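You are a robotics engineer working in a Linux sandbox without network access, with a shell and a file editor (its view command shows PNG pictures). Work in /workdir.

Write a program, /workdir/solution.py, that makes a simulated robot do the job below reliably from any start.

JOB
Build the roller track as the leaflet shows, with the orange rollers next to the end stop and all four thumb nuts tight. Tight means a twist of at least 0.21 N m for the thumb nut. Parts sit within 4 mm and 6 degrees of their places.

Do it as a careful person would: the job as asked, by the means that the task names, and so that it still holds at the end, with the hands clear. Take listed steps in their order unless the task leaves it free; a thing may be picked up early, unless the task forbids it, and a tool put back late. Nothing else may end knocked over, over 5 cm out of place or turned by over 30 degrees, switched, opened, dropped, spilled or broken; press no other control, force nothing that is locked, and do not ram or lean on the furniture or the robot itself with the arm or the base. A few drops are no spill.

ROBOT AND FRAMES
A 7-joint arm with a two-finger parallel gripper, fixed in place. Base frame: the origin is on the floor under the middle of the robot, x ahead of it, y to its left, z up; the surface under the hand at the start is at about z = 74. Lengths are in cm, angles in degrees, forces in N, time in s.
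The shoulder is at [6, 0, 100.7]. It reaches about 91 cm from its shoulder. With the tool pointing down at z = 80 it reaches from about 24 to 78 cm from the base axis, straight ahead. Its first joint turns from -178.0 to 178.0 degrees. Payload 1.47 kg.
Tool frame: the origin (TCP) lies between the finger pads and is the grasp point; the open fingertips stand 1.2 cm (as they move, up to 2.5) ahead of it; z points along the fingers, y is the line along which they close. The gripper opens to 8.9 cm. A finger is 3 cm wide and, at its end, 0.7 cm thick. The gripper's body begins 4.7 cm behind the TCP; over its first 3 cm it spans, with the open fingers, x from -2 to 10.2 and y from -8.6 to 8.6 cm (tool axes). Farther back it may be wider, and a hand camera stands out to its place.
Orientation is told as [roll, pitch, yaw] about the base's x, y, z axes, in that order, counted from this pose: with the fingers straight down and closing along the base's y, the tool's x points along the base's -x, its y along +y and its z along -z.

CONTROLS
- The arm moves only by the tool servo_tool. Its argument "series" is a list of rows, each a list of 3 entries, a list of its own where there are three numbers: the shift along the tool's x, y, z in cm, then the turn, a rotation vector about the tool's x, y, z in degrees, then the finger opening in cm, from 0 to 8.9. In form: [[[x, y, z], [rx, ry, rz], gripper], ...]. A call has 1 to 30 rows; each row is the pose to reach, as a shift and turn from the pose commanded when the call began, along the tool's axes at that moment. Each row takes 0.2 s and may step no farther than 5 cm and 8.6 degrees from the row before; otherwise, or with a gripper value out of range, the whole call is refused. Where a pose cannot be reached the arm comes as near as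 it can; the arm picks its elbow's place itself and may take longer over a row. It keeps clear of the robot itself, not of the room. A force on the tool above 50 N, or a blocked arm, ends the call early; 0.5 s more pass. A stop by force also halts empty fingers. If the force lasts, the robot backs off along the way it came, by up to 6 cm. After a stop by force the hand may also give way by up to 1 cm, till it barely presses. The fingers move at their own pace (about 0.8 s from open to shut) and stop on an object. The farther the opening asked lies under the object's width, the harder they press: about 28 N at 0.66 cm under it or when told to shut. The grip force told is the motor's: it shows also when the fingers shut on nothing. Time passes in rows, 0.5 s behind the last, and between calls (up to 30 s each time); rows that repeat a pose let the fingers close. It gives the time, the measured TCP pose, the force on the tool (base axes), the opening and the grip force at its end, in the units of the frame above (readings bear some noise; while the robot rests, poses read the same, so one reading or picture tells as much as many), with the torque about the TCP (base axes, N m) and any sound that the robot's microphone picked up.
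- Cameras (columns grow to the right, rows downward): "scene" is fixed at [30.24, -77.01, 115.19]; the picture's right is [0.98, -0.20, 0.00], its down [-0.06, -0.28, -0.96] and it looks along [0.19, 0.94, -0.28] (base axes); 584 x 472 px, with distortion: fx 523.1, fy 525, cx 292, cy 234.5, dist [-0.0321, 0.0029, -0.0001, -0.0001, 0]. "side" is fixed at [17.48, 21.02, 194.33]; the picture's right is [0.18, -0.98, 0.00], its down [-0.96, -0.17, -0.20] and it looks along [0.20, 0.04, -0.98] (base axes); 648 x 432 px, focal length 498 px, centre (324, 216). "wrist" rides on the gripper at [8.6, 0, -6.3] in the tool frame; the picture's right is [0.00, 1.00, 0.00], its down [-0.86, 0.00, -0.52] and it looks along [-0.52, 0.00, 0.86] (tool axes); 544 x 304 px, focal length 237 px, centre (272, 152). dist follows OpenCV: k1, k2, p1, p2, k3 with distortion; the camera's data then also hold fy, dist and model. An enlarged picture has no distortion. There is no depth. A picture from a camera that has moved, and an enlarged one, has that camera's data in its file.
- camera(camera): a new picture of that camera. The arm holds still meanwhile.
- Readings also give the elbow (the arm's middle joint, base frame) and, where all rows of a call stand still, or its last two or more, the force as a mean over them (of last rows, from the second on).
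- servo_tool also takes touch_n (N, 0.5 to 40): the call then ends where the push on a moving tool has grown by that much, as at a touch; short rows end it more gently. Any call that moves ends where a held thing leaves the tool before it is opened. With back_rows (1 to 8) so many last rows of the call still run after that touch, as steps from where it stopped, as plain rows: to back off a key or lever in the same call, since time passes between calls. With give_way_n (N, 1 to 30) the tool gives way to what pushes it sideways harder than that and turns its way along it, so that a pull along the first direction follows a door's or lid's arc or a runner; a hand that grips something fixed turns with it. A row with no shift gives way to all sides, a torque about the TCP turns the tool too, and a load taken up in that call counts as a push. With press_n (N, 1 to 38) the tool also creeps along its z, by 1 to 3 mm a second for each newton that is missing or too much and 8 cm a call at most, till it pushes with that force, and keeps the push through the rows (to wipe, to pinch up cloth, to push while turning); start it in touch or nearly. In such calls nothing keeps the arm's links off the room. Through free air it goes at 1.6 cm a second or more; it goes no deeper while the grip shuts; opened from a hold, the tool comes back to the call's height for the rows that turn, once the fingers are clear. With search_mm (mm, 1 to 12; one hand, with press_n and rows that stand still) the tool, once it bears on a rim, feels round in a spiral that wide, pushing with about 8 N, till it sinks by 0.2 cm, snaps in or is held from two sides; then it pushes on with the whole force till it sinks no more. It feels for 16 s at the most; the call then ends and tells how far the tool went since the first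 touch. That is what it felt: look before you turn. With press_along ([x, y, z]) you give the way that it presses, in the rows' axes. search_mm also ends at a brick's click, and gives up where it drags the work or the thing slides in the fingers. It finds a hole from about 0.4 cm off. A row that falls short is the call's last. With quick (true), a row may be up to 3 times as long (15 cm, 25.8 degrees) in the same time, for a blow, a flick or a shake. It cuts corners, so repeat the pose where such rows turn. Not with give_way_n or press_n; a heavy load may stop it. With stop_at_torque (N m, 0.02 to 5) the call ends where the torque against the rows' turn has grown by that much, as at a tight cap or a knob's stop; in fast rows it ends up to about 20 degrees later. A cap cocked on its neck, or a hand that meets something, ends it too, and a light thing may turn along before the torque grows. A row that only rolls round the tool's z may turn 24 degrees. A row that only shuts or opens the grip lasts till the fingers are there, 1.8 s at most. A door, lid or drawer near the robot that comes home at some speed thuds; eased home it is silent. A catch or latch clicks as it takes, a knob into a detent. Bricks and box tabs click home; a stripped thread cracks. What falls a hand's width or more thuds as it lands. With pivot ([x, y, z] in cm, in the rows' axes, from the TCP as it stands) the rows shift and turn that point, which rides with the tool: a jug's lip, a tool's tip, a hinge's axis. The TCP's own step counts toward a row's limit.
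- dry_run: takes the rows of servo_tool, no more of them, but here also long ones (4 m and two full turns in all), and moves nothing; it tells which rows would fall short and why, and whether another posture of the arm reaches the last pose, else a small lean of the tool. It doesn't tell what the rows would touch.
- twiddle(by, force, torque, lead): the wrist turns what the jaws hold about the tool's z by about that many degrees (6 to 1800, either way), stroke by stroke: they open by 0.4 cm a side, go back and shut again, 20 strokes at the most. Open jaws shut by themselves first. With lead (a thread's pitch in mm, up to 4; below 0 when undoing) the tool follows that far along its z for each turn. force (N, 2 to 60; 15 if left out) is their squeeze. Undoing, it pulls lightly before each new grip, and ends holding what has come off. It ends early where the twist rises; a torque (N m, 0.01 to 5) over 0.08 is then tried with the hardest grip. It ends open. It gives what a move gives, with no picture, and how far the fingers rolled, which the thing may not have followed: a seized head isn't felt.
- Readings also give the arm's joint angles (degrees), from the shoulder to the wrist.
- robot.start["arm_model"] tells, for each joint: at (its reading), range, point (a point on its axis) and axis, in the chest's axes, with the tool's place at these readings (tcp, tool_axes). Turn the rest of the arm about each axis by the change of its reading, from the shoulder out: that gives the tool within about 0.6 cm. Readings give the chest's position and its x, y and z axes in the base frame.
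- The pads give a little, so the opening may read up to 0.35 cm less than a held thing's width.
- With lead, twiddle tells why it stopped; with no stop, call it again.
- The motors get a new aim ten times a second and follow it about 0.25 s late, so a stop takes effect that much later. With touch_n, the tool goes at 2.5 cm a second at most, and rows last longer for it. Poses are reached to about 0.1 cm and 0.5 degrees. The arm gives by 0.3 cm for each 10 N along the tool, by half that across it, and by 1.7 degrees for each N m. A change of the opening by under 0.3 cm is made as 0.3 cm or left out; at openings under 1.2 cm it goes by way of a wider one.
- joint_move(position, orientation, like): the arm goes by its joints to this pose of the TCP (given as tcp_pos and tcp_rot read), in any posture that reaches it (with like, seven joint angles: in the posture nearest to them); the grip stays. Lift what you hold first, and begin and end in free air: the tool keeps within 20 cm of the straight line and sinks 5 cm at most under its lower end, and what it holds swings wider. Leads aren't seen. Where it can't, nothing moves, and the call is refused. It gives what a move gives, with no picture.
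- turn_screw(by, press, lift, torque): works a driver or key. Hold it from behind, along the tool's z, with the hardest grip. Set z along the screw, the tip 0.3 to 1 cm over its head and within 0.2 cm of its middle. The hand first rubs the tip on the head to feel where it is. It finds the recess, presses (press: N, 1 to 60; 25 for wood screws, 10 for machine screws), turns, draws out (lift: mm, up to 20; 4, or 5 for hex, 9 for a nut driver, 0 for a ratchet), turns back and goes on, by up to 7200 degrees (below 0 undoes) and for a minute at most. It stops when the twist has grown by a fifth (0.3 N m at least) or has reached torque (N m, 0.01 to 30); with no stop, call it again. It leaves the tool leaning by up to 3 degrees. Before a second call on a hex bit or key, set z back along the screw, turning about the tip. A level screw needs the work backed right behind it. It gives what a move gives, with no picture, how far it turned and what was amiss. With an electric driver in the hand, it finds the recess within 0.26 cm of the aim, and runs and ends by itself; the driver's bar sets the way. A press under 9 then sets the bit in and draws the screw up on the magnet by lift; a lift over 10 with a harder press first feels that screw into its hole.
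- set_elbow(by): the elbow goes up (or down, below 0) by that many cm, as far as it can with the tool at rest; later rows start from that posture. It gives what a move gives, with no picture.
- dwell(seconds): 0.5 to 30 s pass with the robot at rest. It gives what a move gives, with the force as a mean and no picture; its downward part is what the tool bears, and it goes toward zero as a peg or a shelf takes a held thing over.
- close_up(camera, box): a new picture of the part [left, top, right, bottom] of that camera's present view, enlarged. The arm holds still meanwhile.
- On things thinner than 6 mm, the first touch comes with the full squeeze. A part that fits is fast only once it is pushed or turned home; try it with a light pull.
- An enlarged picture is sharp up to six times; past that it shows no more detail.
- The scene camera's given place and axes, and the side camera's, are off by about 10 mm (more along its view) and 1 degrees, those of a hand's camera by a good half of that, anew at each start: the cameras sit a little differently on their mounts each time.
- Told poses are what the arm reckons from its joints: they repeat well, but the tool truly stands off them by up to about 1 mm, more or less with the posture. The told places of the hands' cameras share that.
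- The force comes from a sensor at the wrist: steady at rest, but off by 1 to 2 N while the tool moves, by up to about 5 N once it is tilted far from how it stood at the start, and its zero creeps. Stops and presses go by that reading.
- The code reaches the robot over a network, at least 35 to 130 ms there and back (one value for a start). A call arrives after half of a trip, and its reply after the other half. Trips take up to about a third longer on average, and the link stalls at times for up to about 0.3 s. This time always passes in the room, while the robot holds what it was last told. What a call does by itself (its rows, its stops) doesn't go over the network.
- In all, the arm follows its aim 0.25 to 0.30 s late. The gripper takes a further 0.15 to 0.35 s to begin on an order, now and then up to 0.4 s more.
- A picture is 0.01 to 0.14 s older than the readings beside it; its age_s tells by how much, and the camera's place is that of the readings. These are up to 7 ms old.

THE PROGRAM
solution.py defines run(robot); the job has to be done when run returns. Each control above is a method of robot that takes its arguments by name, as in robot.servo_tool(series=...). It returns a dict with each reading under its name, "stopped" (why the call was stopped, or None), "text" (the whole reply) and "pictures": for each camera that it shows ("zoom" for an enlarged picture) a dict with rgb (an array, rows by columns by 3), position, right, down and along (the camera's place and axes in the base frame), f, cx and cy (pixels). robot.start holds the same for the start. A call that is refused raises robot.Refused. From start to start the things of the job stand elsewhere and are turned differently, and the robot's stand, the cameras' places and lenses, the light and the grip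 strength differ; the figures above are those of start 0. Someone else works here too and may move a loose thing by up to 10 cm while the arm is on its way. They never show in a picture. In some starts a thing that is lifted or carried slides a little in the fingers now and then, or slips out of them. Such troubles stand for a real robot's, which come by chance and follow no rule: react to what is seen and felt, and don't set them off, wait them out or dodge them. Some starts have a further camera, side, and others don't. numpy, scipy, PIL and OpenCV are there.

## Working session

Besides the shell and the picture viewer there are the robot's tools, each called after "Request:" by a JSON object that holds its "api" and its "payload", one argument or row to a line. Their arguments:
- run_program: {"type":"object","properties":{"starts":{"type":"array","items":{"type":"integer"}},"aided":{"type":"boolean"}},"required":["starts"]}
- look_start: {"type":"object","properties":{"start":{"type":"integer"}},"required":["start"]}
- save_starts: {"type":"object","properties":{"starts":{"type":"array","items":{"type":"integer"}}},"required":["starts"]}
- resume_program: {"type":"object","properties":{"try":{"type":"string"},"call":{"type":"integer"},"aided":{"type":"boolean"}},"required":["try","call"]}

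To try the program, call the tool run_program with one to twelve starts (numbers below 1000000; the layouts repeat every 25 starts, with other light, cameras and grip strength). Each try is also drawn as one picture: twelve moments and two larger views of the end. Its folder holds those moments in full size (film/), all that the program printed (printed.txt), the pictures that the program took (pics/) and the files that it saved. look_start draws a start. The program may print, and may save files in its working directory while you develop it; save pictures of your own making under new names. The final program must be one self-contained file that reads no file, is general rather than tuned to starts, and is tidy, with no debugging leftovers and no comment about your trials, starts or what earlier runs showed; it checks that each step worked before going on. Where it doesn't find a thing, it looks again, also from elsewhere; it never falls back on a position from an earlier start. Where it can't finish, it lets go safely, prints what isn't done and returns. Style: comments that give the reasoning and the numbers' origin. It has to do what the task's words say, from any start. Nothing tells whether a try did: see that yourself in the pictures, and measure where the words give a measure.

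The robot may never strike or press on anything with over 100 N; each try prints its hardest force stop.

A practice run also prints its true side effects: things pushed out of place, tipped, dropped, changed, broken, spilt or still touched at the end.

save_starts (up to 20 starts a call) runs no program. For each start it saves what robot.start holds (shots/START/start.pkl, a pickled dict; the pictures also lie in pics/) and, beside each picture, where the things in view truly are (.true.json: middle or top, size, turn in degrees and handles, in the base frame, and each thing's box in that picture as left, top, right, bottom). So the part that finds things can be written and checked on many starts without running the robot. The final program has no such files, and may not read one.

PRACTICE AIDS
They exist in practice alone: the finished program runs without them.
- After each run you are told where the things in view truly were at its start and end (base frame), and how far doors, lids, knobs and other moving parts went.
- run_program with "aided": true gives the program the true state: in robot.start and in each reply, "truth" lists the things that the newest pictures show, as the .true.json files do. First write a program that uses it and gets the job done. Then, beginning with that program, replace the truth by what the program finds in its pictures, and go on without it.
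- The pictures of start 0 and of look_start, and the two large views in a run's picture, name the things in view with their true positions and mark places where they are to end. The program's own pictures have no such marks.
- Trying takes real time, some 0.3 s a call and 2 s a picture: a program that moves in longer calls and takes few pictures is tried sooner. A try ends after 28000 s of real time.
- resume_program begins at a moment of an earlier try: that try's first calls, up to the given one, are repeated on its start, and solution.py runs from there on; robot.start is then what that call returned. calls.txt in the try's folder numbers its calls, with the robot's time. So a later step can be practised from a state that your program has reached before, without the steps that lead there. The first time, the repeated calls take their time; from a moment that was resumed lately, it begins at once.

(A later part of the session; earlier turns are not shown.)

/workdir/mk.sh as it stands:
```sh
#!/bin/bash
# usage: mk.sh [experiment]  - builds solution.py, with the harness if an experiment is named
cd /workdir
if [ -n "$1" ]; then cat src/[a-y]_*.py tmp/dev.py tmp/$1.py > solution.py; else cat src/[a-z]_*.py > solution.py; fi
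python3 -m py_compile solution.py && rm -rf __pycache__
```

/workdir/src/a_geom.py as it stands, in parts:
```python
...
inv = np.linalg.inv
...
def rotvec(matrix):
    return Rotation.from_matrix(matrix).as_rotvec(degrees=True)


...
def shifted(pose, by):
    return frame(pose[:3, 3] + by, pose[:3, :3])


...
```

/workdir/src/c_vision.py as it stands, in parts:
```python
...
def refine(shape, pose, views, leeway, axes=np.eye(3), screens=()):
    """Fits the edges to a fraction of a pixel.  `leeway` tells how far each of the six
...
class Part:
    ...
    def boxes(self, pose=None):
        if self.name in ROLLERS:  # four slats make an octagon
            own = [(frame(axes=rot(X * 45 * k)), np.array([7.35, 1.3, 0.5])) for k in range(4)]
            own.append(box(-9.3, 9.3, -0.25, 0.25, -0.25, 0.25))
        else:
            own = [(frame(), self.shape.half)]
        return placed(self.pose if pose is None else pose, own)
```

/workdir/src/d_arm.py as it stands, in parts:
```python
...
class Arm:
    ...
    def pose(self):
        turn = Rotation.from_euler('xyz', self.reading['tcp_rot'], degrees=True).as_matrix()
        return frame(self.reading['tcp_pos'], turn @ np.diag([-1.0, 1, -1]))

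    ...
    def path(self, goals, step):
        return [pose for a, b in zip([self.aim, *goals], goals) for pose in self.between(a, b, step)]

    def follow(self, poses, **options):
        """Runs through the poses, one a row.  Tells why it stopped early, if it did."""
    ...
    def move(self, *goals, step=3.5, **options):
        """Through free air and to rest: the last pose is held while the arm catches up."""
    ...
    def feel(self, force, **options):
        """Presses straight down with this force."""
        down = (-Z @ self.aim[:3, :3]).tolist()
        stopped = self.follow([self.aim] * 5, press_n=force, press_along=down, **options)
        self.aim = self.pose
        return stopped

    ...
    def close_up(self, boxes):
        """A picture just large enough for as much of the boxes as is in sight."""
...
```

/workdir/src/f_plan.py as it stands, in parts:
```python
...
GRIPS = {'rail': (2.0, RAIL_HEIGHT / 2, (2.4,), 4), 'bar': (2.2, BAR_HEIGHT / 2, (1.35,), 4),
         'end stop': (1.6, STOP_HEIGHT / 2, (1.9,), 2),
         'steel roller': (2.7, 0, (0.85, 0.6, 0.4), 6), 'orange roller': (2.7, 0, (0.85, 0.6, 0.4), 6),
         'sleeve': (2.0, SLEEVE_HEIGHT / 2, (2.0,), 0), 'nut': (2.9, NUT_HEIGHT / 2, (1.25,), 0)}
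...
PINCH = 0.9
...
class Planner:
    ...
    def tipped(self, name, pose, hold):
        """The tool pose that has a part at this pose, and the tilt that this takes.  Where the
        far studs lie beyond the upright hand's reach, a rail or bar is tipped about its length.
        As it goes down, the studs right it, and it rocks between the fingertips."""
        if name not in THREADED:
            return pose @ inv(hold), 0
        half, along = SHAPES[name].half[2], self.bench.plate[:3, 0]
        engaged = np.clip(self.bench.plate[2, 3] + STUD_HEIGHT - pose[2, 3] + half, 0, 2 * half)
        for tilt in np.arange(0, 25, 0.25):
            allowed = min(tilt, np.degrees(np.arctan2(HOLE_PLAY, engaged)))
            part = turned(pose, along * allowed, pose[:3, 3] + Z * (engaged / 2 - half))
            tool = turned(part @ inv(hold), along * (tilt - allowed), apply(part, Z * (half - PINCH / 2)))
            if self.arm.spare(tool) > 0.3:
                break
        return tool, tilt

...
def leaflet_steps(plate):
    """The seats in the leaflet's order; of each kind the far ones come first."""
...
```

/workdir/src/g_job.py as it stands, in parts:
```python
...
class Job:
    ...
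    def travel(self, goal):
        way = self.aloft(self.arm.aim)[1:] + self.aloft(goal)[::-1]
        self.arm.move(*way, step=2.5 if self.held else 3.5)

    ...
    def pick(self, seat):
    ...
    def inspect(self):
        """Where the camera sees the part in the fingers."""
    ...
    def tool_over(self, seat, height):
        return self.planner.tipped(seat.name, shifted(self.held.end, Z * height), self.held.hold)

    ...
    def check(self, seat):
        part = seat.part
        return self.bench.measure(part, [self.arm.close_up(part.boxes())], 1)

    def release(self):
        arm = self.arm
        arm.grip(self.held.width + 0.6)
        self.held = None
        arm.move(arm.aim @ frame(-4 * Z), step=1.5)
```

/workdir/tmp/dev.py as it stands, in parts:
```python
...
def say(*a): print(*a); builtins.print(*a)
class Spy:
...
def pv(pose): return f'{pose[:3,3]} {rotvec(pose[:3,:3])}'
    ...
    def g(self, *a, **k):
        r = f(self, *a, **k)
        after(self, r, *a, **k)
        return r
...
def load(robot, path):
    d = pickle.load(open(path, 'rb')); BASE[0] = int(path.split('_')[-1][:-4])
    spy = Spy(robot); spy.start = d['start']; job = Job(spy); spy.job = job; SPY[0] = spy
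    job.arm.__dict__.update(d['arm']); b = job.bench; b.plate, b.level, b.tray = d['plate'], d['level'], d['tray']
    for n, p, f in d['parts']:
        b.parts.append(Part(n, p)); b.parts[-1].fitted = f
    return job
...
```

```bash
cd /workdir; cat > tmp/x8.py <<'EOF'
def run(robot):
    job = load(robot, '/workdir/runs/021_start3/state_58.pkl'); arm=job.arm
    GRIPS['rail']=(2.0,1.8,(PINCH,),4)
    seat = leaflet_steps(job.bench.plate)[0]
    job.pick(seat); g=job.held
    job.travel(job.tool_over(seat, seat.rise+0.7)[0]); job.inspect()
    arm.move(job.tool_over(seat, seat.rise+0.4)[0])
    f0=arm.force
    for h in list(np.arange(seat.rise+0.2,seat.rise-4,-0.3))+list(np.arange(seat.rise-4,-0.1,-0.6)):
        tool,tilt=job.tool_over(seat,h)
        st=arm.follow(arm.path([tool],0.15)+[tool]*3, touch_n=12)
        d=inv(g.hold)@job.inspect()
        say(f'h{h:.1f} t{tilt} F{(arm.force-f0)@job.bench.plate[:3,:3]} w{arm.width} q{job.quality:.2f}',pv(d),bool(st))
    job.release(); g.part.pose=seat.pose; seat.part=g.part; job.check(seat)
EOF
./mk.sh x8
```

```text
(no output)
```

Request:
{"api": "resume_program", "payload": {
  "try": "runs/021_start3",
  "call": 58,
  "aided": true
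}}

```text
start 3: the program ran to its end; ended at 151 s after 66 calls; force stops 0; side effects: none; picture: runs/022_start3/film.png
truly, at the start (base frame, cm): slotted side rail middle [71.2, 29.6, 75.8], turned -1.0 degrees; guide bar middle [64.0, 40.4, 74.8], turned 0.0 degrees; slotted side rail middle [75.9, 34.7, 75.8], turned -179.0 degrees; guide bar middle [68.5, 51.9, 74.8], turned 28.0 degrees; steel roller middle [56.9, -33.2, 76.2], turned 0.0 degrees; steel roller middle [67.6, -31.7, 76.2], turned 0.0 degrees; steel roller middle [73.0, -31.0, 76.2], turned 0.0 degrees; steel roller middle [83.7, -29.5, 76.2], turned 0.0 degrees; brake roller middle [62.3, -32.4, 76.2], turned 0.0 degrees; brake roller middle [78.4, -30.2, 76.2], turned 0.0 degrees; spacer sleeve middle [48.1, -3.0, 75.5], turned -176.0 degrees; spacer sleeve middle [61.7, -15.6, 75.5], turned 156.0 degrees; spacer sleeve middle [59.9, 23.7, 75.5], turned 38.0 degrees; spacer sleeve middle [68.4, -14.5, 75.5], turned -103.0 degrees; end stop middle [55.3, -11.1, 77.1], turned 11.0 degrees; thumb nut middle [51.8, 23.1, 74.8], turned 15.0 degrees
truly, at the end (base frame, cm): slotted side rail middle [82.1, 6.1, 84.8], turned 90.0 degrees; guide bar middle [64.0, 40.4, 74.8], turned 0.0 degrees; slotted side rail middle [75.9, 34.7, 75.8], turned -179.0 degrees; guide bar middle [68.5, 51.9, 74.8], turned 28.0 degrees; steel roller middle [56.9, -33.2, 76.2], turned 0.0 degrees; steel roller middle [67.6, -31.7, 76.2], turned 0.0 degrees; steel roller middle [73.0, -31.0, 76.2], turned 0.0 degrees; steel roller middle [83.7, -29.5, 76.2], turned 0.0 degrees; brake roller middle [62.3, -32.4, 76.2], turned 0.0 degrees; brake roller middle [78.4, -30.2, 76.2],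 turned 0.0 degrees; spacer sleeve middle [48.1, -3.0, 75.5], turned -176.0 degrees; spacer sleeve middle [61.7, -15.6, 75.5], turned 156.0 degrees; spacer sleeve middle [59.9, 23.7, 75.5], turned 38.0 degrees; spacer sleeve middle [68.4, -14.5, 75.5], turned -103.0 degrees; end stop middle [55.3, -11.1, 77.1], turned 11.0 degrees; thumb nut middle [51.8, 23.1, 74.8], turned 15.0 degrees
h10.1 t10.5 F[-0.  -0.2  0.3] w2.01 q1.00 [0.1  0.03 0.01] [ 0.04 -0.16  0.06] False
h9.8 t10.25 F[0.5 0.1 1.3] w2.01 q1.00 [0.1  0.03 0.01] [ 0.03 -0.16  0.06] False
h9.5 t10.25 F[0.  0.1 0.1] w2.01 q0.99 [0.1  0.03 0.01] [-0.   -0.17  0.09] False
h9.2 t10.25 F[-0.1 -0.1  0.3] w2.01 q1.00 [0.1  0.03 0.01] [ 0.02 -0.17  0.1 ] False
h8.9 t10.5 F[ 1.3 -2.4  0.9] w2.01 q1.00 [0.1  0.03 0.01] [ 0.01 -0.14  0.09] False
h8.6 t10.5 F[ 1.7 -4.8  2.7] w2.01 q0.99 [0.1  0.03 0.01] [ 0.01 -0.14  0.1 ] False
h8.3 t10.5 F[ 0.9 -6.3  6. ] w2.01 q1.00 [0.1  0.03 0.01] [ 0.03 -0.14  0.09] False
h8.0 t10.5 F[ 1.1 -6.6  7.8] w2.01 q1.00 [0.1  0.03 0.01] [ 0.03 -0.14  0.1 ] False
h7.7 t10.5 F[ 1.29 -7.3   9.6 ] w2.01 q1.00 [0.09 0.03 0.02] [ 0.19 -0.13  0.1 ] False
h7.4 t10.5 F[ 1.59 -7.7  11.9 ] w2.01 q0.99 [0.09 0.05 0.03] [ 0.99 -0.13  0.09] False
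h7.1 t10.5 F[ 1.49 -7.   12.8 ] w2.01 q0.99 [0.09 0.08 0.04] [ 2.16 -0.11  0.07] False
h6.8 t10.25 F[ 2.69 -7.8  14.8 ] w2.05 q0.95 [0.09 0.1  0.06] [ 2.99 -0.11  0.08] False
h6.5 t10.25 F[  2.99 -10.6   17.8 ] w2.05 q0.95 [0.09 0.1  0.06] [ 3.18 -0.13  0.08] False
h6.2 t10.25 F[  3.39 -11.7   20.5 ] w2.05 q0.95 [0.09 0.12 0.08] [ 4.26 -0.12  0.07] False
h5.9 t10.0 F[  3.29 -11.2   23.7 ] w2.08 q0.96 [0.1  0.17 0.12] [ 6.22 -0.16  0.03] False
h5.3 t10.0 F[ 3.69 -8.6  27.5 ] w2.11 q0.93 [0.1  0.25 0.2 ] [10.06 -0.15 -0.01] False
h4.7 t9.75 F[  4.09 -13.6   34.  ] w2.17 q0.92 [0.1  0.27 0.23] [11.05 -0.21  0.05] False
h4.1 t9.75 F[ 1.6 -4.   2.5] w2.17 q0.91 [0.09 0.25 0.3 ] [10.42 -0.36  0.  ] True
h3.5 t9.5 F[ 1.3 -3.3  2.7] w2.17 q0.91 [0.09 0.24 0.29] [10.13 -0.41  0.06] True
h2.9 t9.5 F[ 2.7 -2.6  3.8] w2.17 q0.90 [0.09 0.24 0.29] [10.06 -0.41  0.02] True
h2.3 t9.25 F[ 1.4 -1.   2.6] w2.11 q0.89 [0.09 0.23 0.29] [ 9.48 -0.49  0.08] True
h1.7 t9.25 F[ 2.6 -1.8  2.9] w2.11 q0.84 [0.09 0.22 0.28] [ 8.93 -0.5   0.1 ] True
h1.1 t9.25 F[ 2.9 -1.4  4.1] w2.11 q0.93 [0.1  0.2  0.27] [ 8.1  -0.65  0.01] True
h0.5 t9.0 F[ 0.8 -1.3  3.1] w2.11 q0.94 [0.1  0.19 0.27] [ 7.41 -0.53 -0.01] True
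```

```bash
cd /workdir; grep -v '^  #' $(ls -d runs/* | tail -1)/log.txt | grep -v INSPECT | head -14 | cut -c1-200;  grep INSPECT $(ls -d runs/* | tail -1)/log.txt | sed -e 's/.*TRUE//' | tr '\n' ';'
```

```text
PLAN rail at [-23.59  -2.37   1.  ] c3.0 p-0 s0 r0/0 sw-26/85 o3.2
h10.1 t10.5 F[-0.  -0.2  0.3] w2.01 q1.00 [0.1  0.03 0.01] [ 0.04 -0.16  0.06] False
h9.8 t10.25 F[0.5 0.1 1.3] w2.01 q1.00 [0.1  0.03 0.01] [ 0.03 -0.16  0.06] False
h9.5 t10.25 F[0.  0.1 0.1] w2.01 q0.99 [0.1  0.03 0.01] [-0.   -0.17  0.09] False
h9.2 t10.25 F[-0.1 -0.1  0.3] w2.01 q1.00 [0.1  0.03 0.01] [ 0.02 -0.17  0.1 ] False
h8.9 t10.5 F[ 1.3 -2.4  0.9] w2.01 q1.00 [0.1  0.03 0.01] [ 0.01 -0.14  0.09] False
h8.6 t10.5 F[ 1.7 -4.8  2.7] w2.01 q0.99 [0.1  0.03 0.01] [ 0.01 -0.14  0.1 ] False
h8.3 t10.5 F[ 0.9 -6.3  6. ] w2.01 q1.00 [0.1  0.03 0.01] [ 0.03 -0.14  0.09] False
h8.0 t10.5 F[ 1.1 -6.6  7.8] w2.01 q1.00 [0.1  0.03 0.01] [ 0.03 -0.14  0.1 ] False
h7.7 t10.5 F[ 1.29 -7.3   9.6 ] w2.01 q1.00 [0.09 0.03 0.02] [ 0.19 -0.13  0.1 ] False
h7.4 t10.5 F[ 1.59 -7.7  11.9 ] w2.01 q0.99 [0.09 0.05 0.03] [ 0.99 -0.13  0.09] False
h7.1 t10.5 F[ 1.49 -7.   12.8 ] w2.01 q0.99 [0.09 0.08 0.04] [ 2.16 -0.11  0.07] False
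h6.8 t10.25 F[ 2.69 -7.8  14.8 ] w2.05 q0.95 [0.09 0.1  0.06] [ 2.99 -0.11  0.08] False
h6.5 t10.25 F[  2.99 -10.6   17.8 ] w2.05 q0.95 [0.09 0.1  0.06] [ 3.18 -0.13  0.08] False
[ 0.15 -0.12 -0.05] yaw-1.0 tilt0;[ 0.04 -0.01  0.02] yaw90.0 tilt10;[-0.01 -0.1  -0.06] yaw90.0 tilt11;[ 0.08 -0.04 -0.04] yaw90.0 tilt10;[0.08 0.01 0.03] yaw90.0 tilt10;[ 0.05 -0.   -0.07] yaw90.0 tilt10;[ 0.05  0.02 -0.08] yaw90.0 tilt10;[ 0.05  0.   -0.06] yaw90.0 tilt10;[ 0.05  0.01 -0.03] yaw90.0 tilt10;[ 0.05  0.01 -0.01] yaw90.0 tilt10;[0.01 0.01 0.01] yaw90.0 tilt9;[-0.04  0.02 -0.03] yaw90.0 tilt8;[0.01 0.02 0.05] yaw90.0 tilt8;[-0.02  0.01 -0.04] yaw90.0 tilt7;[-0.03 -0.   -0.04] yaw90.0 tilt7;[-0.09  0.01 -0.01] yaw90.0 tilt6;[-0.08  0.01  0.02] yaw90.0 tilt4;[-0.19  0.01  0.13] yaw90.0 tilt1;[-0.23  0.01  0.15] yaw90.0 tilt0;[-0.22 -0.01  0.21] yaw90.0 tilt0;[-0.2  -0.02  0.19] yaw90.0 tilt1;[-0.2   0.    0.22] yaw90.0 tilt0;[-0.19  0.    0.19] yaw90.0 tilt1;[-0.17  0.    0.19] yaw90.0 tilt1;[-0.23 -0.01  0.17] yaw90.0 tilt2;[-0.16  0.    0.18] yaw90.0 tilt2;
```

```bash
cd /workdir; cat > tmp/x8.py <<'EOF'
def run(robot):
    job = load(robot, '/workdir/runs/021_start3/state_58.pkl'); arm=job.arm
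    GRIPS['rail']=(2.0,1.8,(0.7,),4)
    seat = leaflet_steps(job.bench.plate)[0]
    job.pick(seat); g=job.held
    job.travel(job.tool_over(seat, seat.rise+0.7)[0]); job.inspect()
    arm.move(job.tool_over(seat, seat.rise+0.4)[0])
    f0=arm.force; P=job.bench.plate[:3,:3]
    def go(h,out,touch):
        tool,tilt=job.tool_over(seat,h); tool=shifted(tool,P[:,1]*out)
        st=arm.follow(arm.path([tool],0.2)+[tool]*3, touch_n=touch)
        d=inv(g.hold)@job.inspect(); part=inv(seat.pose)@arm.pose@g.hold@d
        say(f'h{h:.1f} o{out:.1f} F{(arm.force-f0)@P} w{arm.width} lag{(arm.pose-tool)[:3,3]@P}',pv(part),bool(st))
        return part[2,3]
    go(8.6,0,8)
    for out in (0.1,0.2,0.3,0.4,0.5,0.6,0.7,0.8):
        go(8.45,out,20)
        if go(7.7,out,20)<7.95: break
    else: return
    for h in (7,6,5,4,3,2,1,0,-0.3):
        go(h,out*max(0,(h-5)/3),10)
    job.release(); g.part.pose=seat.pose; seat.part=g.part; job.check(seat)
EOF
./mk.sh x8
```

```text
(no output)
```

Request:
{"api": "resume_program", "payload": {
  "try": "runs/021_start3",
  "call": 58,
  "aided": true
}}

```text
start 3: the program ran to its end; ended at 136 s after 49 calls; force stops 0; side effects: track rail0 is still touched; picture: runs/023_start3/film.png
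truly, at the start (base frame, cm): slotted side rail middle [71.2, 29.6, 75.8], turned -1.0 degrees; guide bar middle [64.0, 40.4, 74.8], turned 0.0 degrees; slotted side rail middle [75.9, 34.7, 75.8], turned -179.0 degrees; guide bar middle [68.5, 51.9, 74.8], turned 28.0 degrees; steel roller middle [56.9, -33.2, 76.2], turned 0.0 degrees; steel roller middle [67.6, -31.7, 76.2], turned 0.0 degrees; steel roller middle [73.0, -31.0, 76.2], turned 0.0 degrees; steel roller middle [83.7, -29.5, 76.2], turned 0.0 degrees; brake roller middle [62.3, -32.4, 76.2], turned 0.0 degrees; brake roller middle [78.4, -30.2, 76.2], turned 0.0 degrees; spacer sleeve middle [48.1, -3.0, 75.5], turned -176.0 degrees; spacer sleeve middle [61.7, -15.6, 75.5], turned 156.0 degrees; spacer sleeve middle [59.9, 23.7, 75.5], turned 38.0 degrees; spacer sleeve middle [68.4, -14.5, 75.5], turned -103.0 degrees; end stop middle [55.3, -11.1, 77.1], turned 11.0 degrees; thumb nut middle [51.8, 23.1, 74.8], turned 15.0 degrees
truly, at the end (base frame, cm): slotted side rail middle [82.0, 6.0, 84.8], turned 90.0 degrees; guide bar middle [64.0, 40.4, 74.8], turned 0.0 degrees; slotted side rail middle [75.9, 34.7, 75.8], turned -179.0 degrees; guide bar middle [68.5, 51.9, 74.8], turned 28.0 degrees; steel roller middle [56.9, -33.2, 76.2], turned 0.0 degrees; steel roller middle [67.6, -31.7, 76.2], turned 0.0 degrees; steel roller middle [73.0, -31.0, 76.2], turned 0.0 degrees; steel roller middle [83.7, -29.5, 76.2], turned 0.0 degrees; brake roller middle [62.3, -32.4, 76.2], turned 0.0 degrees; brake roller middle [78.4, -30.2, 76.2], turned 0.0 degrees; spacer sleeve middle [48.1, -3.0, 75.5], turned -176.0 degrees; spacer sleeve middle [61.7, -15.6, 75.5], turned 156.0 degrees;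 spacer sleeve middle [59.9, 23.7, 75.5], turned 38.0 degrees; spacer sleeve middle [68.4, -14.5, 75.5], turned -103.0 degrees; end stop middle [55.3, -11.1, 77.1], turned 11.0 degrees; thumb nut middle [51.8, 23.1, 74.8], turned 15.0 degrees
h8.6 o0.0 F[ 0.6 -3.5  1.5] w2.01 lag[ 0.04 -0.19  0.09] [ 0.06 -0.22  8.74] [  -0.33   15.87 -179.22] False
h8.4 o0.1 F[ 0.5 -6.2  3.5] w2.01 lag[ 0.03 -0.3   0.23] [ 0.06 -0.22  8.73] [  -0.28   15.47 -179.24] False
h7.7 o0.1 F[ 0.59 -7.6   9.6 ] w2.01 lag[-0.01 -0.29  0.74] [ 0.02 -0.16  8.5 ] [  -0.4    13.53 -179.41] False
h8.4 o0.2 F[-0.2 -5.4  1.5] w2.01 lag[-0.02 -0.29 -0.02] [ 0.01 -0.15  8.49] [  -0.36   13.38 -179.41] False
h7.7 o0.2 F[ 0.39 -7.3   8.3 ] w2.01 lag[ 0.   -0.35  0.66] [ 0.03 -0.13  8.42] [  -0.29   13.04 -179.43] False
h8.4 o0.3 F[-0.9 -5.7  0.4] w2.01 lag[ 0.   -0.35 -0.1 ] [ 0.03 -0.13  8.41] [  -0.29   12.6  -179.46] False
h7.7 o0.3 F[ 0.09 -9.4   8.1 ] w2.01 lag[ 0.   -0.44  0.6 ] [ 0.03 -0.15  8.36] [  -0.39   12.1  -179.52] False
h8.4 o0.4 F[-0.91 -7.    0.9 ] w2.01 lag[ 0.   -0.44 -0.16] [ 0.03 -0.13  8.35] [  -0.38   11.86 -179.54] False
h7.7 o0.4 F[  0.19 -10.2    7.5 ] w2.01 lag[-0.02 -0.5   0.49] [ 0.01 -0.12  8.25] [  -0.29   11.12 -179.57] False
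h8.4 o0.5 F[ 0.6 -6.6  0.1] w2.01 lag[-0.04 -0.51 -0.26] [-0.01 -0.12  8.25] [  -0.36   10.58 -179.6 ] False
h7.7 o0.5 F[ -0.41 -10.     7.2 ] w2.01 lag[-0.05 -0.58  0.49] [-0.02 -0.11  8.25] [  -0.4    10.46 -179.6 ] False
h8.4 o0.6 F[-1.1 -5.8 -0.3] w2.01 lag[-0.05 -0.59 -0.25] [-0.02 -0.11  8.26] [  -0.4    10.2  -179.61] False
h7.7 o0.6 F[ -0.61 -10.4    7.  ] w2.01 lag[-0.05 -0.68  0.49] [-0.02 -0.11  8.25] [  -0.38   10.41 -179.61] False
h8.4 o0.7 F[-0.11 -8.9   5.1 ] w2.05 lag[-0.05 -0.67 -0.27] [-0.02 -0.09  8.25] [  -0.32    9.54 -179.67] False
h7.7 o0.7 F[ -0.31 -12.6   12.  ] w2.05 lag[-0.02 -0.64  0.46] [ 0.01 -0.02  8.26] [  -0.3     7.22 -179.8 ] False
h8.4 o0.8 F[-0.51 -8.6   5.1 ] w2.05 lag[-0.02 -0.65 -0.29] [ 0.01 -0.02  8.26] [  -0.32    6.82 -179.81] False
h7.7 o0.8 F[ -0.21 -11.    11.7 ] w2.05 lag[-0.02 -0.7   0.44] [ 0.   -0.    8.25] [  -0.45    5.77 -179.87] False
```

```bash
cd /workdir; sed -i 's/if self.arm.spare(tool) > 0.3:/if self.arm.spare(tool) > 0.3 + min(1.2, tilt \/ 5):/' src/f_plan.py; cat > tmp/x8.py <<'EOF'
def run(robot):
    job = load(robot, '/workdir/runs/021_start3/state_58.pkl'); arm=job.arm
    GRIPS['rail']=(2.0,1.8,(0.8,),4)
    seat = leaflet_steps(job.bench.plate)[0]
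    job.pick(seat); g=job.held
    job.travel(job.tool_over(seat, seat.rise+0.7)[0]); job.inspect()
    arm.move(job.tool_over(seat, seat.rise+0.4)[0])
    f0=arm.force; P=job.bench.plate[:3,:3]
    def go(h,out,touch):
        tool,tilt=job.tool_over(seat,h); tool=shifted(tool,P[:,1]*out)
        st=arm.follow(arm.path([tool],0.2)+[tool]*3, touch_n=touch)
        view=arm.close_up(g.part.boxes(arm.pose@g.hold))
        seen[0]=refine(g.part.shape, view.tool@seen[0], [view],(0.3,0.3,0.3,3,1,0.5))[0]; part=inv(g.end)@seen[0]; seen[0]=inv(view.tool)@seen[0]
        sg=np.sign(g.end[:3,0]@P[:,0])
        say(f'h{h:.1f} o{out:.1f} t{tilt} F{(arm.force-f0)@P} w{arm.width} lag{(arm.pose-tool)[:3,3]@P}',part[:3,3]*[sg,sg,1],f'{sg*rotvec(part[:3,:3])[0]:.1f}',bool(st))
        return part[2,3]
    seen=[g.hold]
    go(9,0,8); go(8.4,0,8)
    for out in np.arange(0,1.3,0.15):
        if go(7.9,out,25)<8.1: break
    else: return
    for h in (7,6,5,4,3,2,1,0,-0.3):
        go(h,out*max(0,(h-5)/3),10)
    job.release(); g.part.pose=seat.pose; seat.part=g.part; job.check(seat)
EOF
./mk.sh x8
```

```text
(no output)
```

Request:
{"api": "resume_program", "payload": {
  "try": "runs/021_start3",
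  "call": 58,
  "aided": true
}}

```text
start 3: the program ran to its end; ended at 119 s after 37 calls; force stops 0; side effects: track rail0 is still touched; picture: runs/024_start3/film.png
truly, at the start (base frame, cm): slotted side rail middle [71.2, 29.6, 75.8], turned -1.0 degrees; guide bar middle [64.0, 40.4, 74.8], turned 0.0 degrees; slotted side rail middle [75.9, 34.7, 75.8], turned -179.0 degrees; guide bar middle [68.5, 51.9, 74.8], turned 28.0 degrees; steel roller middle [56.9, -33.2, 76.2], turned 0.0 degrees; steel roller middle [67.6, -31.7, 76.2], turned 0.0 degrees; steel roller middle [73.0, -31.0, 76.2], turned 0.0 degrees; steel roller middle [83.7, -29.5, 76.2], turned 0.0 degrees; brake roller middle [62.3, -32.4, 76.2], turned 0.0 degrees; brake roller middle [78.4, -30.2, 76.2], turned 0.0 degrees; spacer sleeve middle [48.1, -3.0, 75.5], turned -176.0 degrees; spacer sleeve middle [61.7, -15.6, 75.5], turned 156.0 degrees; spacer sleeve middle [59.9, 23.7, 75.5], turned 38.0 degrees; spacer sleeve middle [68.4, -14.5, 75.5], turned -103.0 degrees; end stop middle [55.3, -11.1, 77.1], turned 11.0 degrees; thumb nut middle [51.8, 23.1, 74.8], turned 15.0 degrees
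truly, at the end (base frame, cm): slotted side rail middle [82.2, 6.1, 84.8], turned 90.0 degrees; guide bar middle [64.0, 40.4, 74.8], turned 0.0 degrees; slotted side rail middle [75.9, 34.7, 75.8], turned -179.0 degrees; guide bar middle [68.5, 51.9, 74.8], turned 28.0 degrees; steel roller middle [56.9, -33.2, 76.2], turned 0.0 degrees; steel roller middle [67.6, -31.7, 76.2], turned 0.0 degrees; steel roller middle [73.0, -31.0, 76.2], turned 0.0 degrees; steel roller middle [83.7, -29.5, 76.2], turned 0.0 degrees; brake roller middle [62.3, -32.4, 76.2], turned 0.0 degrees; brake roller middle [78.4, -30.2, 76.2], turned 0.0 degrees; spacer sleeve middle [48.1, -3.0, 75.5], turned -176.0 degrees; spacer sleeve middle [61.7, -15.6, 75.5], turned 156.0 degrees; spacer sleeve middle [59.9, 23.7, 75.5], turned 38.0 degrees; spacer sleeve middle [68.4, -14.5, 75.5], turned -103.0 degrees; end stop middle [55.3, -11.1, 77.1], turned 11.0 degrees; thumb nut middle [51.8, 23.1, 74.8], turned 15.0 degrees
h9.0 o0.0 t13.0 F[ 0.2 -3.6  0.8] w2.01 lag[ 0.04 -0.18 -0.08] [-0.04 -0.31  8.95] 12.1 False
h8.4 o0.0 t13.25 F[-0.2 -0.1  1.3] w2.01 lag[ 0.04 -0.3   0.49] [-0.05 -0.31  8.92] 11.8 True
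h7.9 o0.0 t13.25 F[ 0.29 -9.9  11.5 ] w2.01 lag[ 0.05 -0.28  0.78] [-0.06 -0.25  8.73] 10.2 False
h7.9 o0.1 t13.25 F[ -0.01 -11.5   10.2 ] w2.05 lag[ 0.04 -0.35  0.63] [-0.05 -0.22  8.6 ] 9.2 False
h7.9 o0.3 t13.25 F[  0.19 -11.     8.5 ] w2.05 lag[ 0.04 -0.39  0.36] [-0.07 -0.16  8.34] 7.5 False
h7.9 o0.4 t13.25 F[ -0.11 -12.2    8.  ] w2.05 lag[ 0.03 -0.52  0.32] [-0.07 -0.18  8.29] 7.2 False
h7.9 o0.6 t13.25 F[  0.39 -13.6    8.9 ] w2.08 lag[ 0.04 -0.44  0.33] [-0.07 -0.05  8.26] 3.2 False
h7.9 o0.8 t13.25 F[  0.49 -14.4    8.1 ] w2.08 lag[ 0.05 -0.46  0.36] [-0.03  0.07  8.21] 0.2 False
h7.9 o0.9 t13.25 F[  0.19 -18.2    8.9 ] w2.08 lag[ 0.05 -0.59  0.36] [-0.06  0.07  8.22] -0.1 False
h7.9 o1.1 t13.25 F[  0.18 -21.4    9.7 ] w2.08 lag[ 0.05 -0.71  0.36] [-0.05  0.08  8.19] -0.3 False
h7.9 o1.2 t13.25 F[  0.08 -22.4    9.8 ] w2.08 lag[ 0.02 -0.79  0.37] [-0.07  0.15  8.21] -0.8 False
```

```bash
cd /workdir; cat > tmp/x8.py <<'EOF'
def run(robot):
    job = load(robot, '/workdir/runs/021_start3/state_58.pkl'); arm=job.arm
    GRIPS['rail']=(2.0,1.8,(0.8,),4)
    seat = leaflet_steps(job.bench.plate)[0]
    job.pick(seat); g=job.held
    job.travel(job.tool_over(seat, seat.rise+0.7)[0]); job.inspect()
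    arm.move(job.tool_over(seat, seat.rise+0.4)[0])
    f0=arm.force; P=job.bench.plate[:3,:3]
    def see(tag,tool):
        view=arm.close_up(g.part.boxes(arm.pose@g.hold))
        seen[0],q=refine(g.part.shape, view.tool@seen[0], [view],(0.3,0.3,0.3,3,1,0.5)); part=inv(g.end)@seen[0]; seen[0]=inv(view.tool)@seen[0]
        sg=np.sign(g.end[:3,0]@P[:,0])
        say(f'{tag} F{(arm.force-f0)@P} w{arm.width} lag{(arm.pose-tool)[:3,3]@P}',part[:3,3]*[sg,sg,1],f'{sg*rotvec(part[:3,:3])[0]:.1f} q{q:.2f}',bool(arm.reading['stopped']))
        return part[2,3]
    def go(h,out,touch):
        tool,tilt=job.tool_over(seat,h); tool=shifted(tool,P[:,1]*out)
        st=arm.follow(arm.path([tool],0.2)+[tool]*3, touch_n=touch)
        return see(f'h{h:.1f} o{out:.1f} t{tilt}',tool)
    seen=[g.hold]
    go(9,0,15); go(8.4,0.4,25); go(8.3,0.9,25); go(8.3,0.2,25)
    for k in range(3):
        arm.feel(9,search_mm=4); say(arm.reading['text'].split('\n')[-2:])
        h=see('search',arm.aim)
        if h<7.9: break
    else: return
    for h in np.arange(h-0.5,-0.6,-1): go(h,0,10)
    job.release(); g.part.pose=seat.pose; seat.part=g.part; job.check(seat)
EOF
./mk.sh x8
```

```text
(no output)
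```

Request:
{"api": "resume_program", "payload": {
  "try": "runs/021_start3",
  "call": 58,
  "aided": true
}}

```text
start 3: the program ran to its end; ended at 126 s after 30 calls; force stops 0; side effects: none; picture: runs/025_start3/film.png
truly, at the start (base frame, cm): slotted side rail middle [71.2, 29.6, 75.8], turned -1.0 degrees; guide bar middle [64.0, 40.4, 74.8], turned 0.0 degrees; slotted side rail middle [75.9, 34.7, 75.8], turned -179.0 degrees; guide bar middle [68.5, 51.9, 74.8], turned 28.0 degrees; steel roller middle [56.9, -33.2, 76.2], turned 0.0 degrees; steel roller middle [67.6, -31.7, 76.2], turned 0.0 degrees; steel roller middle [73.0, -31.0, 76.2], turned 0.0 degrees; steel roller middle [83.7, -29.5, 76.2], turned 0.0 degrees; brake roller middle [62.3, -32.4, 76.2], turned 0.0 degrees; brake roller middle [78.4, -30.2, 76.2], turned 0.0 degrees; spacer sleeve middle [48.1, -3.0, 75.5], turned -176.0 degrees; spacer sleeve middle [61.7, -15.6, 75.5], turned 156.0 degrees; spacer sleeve middle [59.9, 23.7, 75.5], turned 38.0 degrees; spacer sleeve middle [68.4, -14.5, 75.5], turned -103.0 degrees; end stop middle [55.3, -11.1, 77.1], turned 11.0 degrees; thumb nut middle [51.8, 23.1, 74.8], turned 15.0 degrees
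truly, at the end (base frame, cm): slotted side rail middle [82.0, 6.0, 76.6], turned 90.0 degrees; guide bar middle [64.0, 40.4, 74.8], turned 0.0 degrees; slotted side rail middle [75.9, 34.7, 75.8], turned -179.0 degrees; guide bar middle [68.5, 51.9, 74.8], turned 28.0 degrees; steel roller middle [56.9, -33.2, 76.2], turned 0.0 degrees; steel roller middle [67.6, -31.7, 76.2], turned 0.0 degrees; steel roller middle [73.0, -31.0, 76.2], turned 0.0 degrees; steel roller middle [83.7, -29.5, 76.2], turned 0.0 degrees; brake roller middle [62.3, -32.4, 76.2], turned 0.0 degrees; brake roller middle [78.4, -30.2, 76.2], turned 0.0 degrees; spacer sleeve middle [48.1, -3.0, 75.5], turned -176.0 degrees; spacer sleeve middle [61.7, -15.6, 75.5], turned 156.0 degrees; spacer sleeve middle [59.9, 23.7, 75.5], turned 38.0 degrees; spacer sleeve middle [68.4, -14.5, 75.5], turned -103.0 degrees; end stop middle [55.3, -11.1, 77.1], turned 11.0 degrees; thumb nut middle [51.8, 23.1, 74.8], turned 15.0 degrees
h9.0 o0.0 t13.0 F[ 0.49 -8.7  11.1 ] w2.01 lag[-0.03 -0.17  0.84] [-0.08 -0.3   9.88] 12.5 q1.00 False
h8.4 o0.4 t13.25 F[  0.89 -12.4    5.6 ] w2.01 lag[ 0.   -0.52  0.17] [-0.07 -0.22  8.61] 8.9 q1.00 False
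h8.3 o0.9 t13.25 F[  0.29 -12.9    4.4 ] w2.08 lag[ 0.01 -0.56  0.05] [-0.07  0.08  8.21] 0.1 q0.97 False
h8.3 o0.2 t13.25 F[ 0.3 -0.4  2. ] w2.08 lag[0.01 0.01 0.03] [-0.05  0.04  8.21] 1.3 q0.93 False
['chest position: [0.01, 0.01, 100.7]', 'chest axes: [[1.0, 0.0, -0.0001], [0.0, 1.0, 0.0], [0.0001, 0.0, 1.0]]']
search F[0.  0.  0.3] w2.08 lag[0. 0. 0.] [ 0.01 -0.06  0.2 ] 1.9 q0.94 False
h-0.3 o0.0 t11.75 F[ 0.5 -1.9  6.7] w2.08 lag[0.03 0.01 0.45] [-0.03 -0.03  0.05] 1.7 q0.94 False
```

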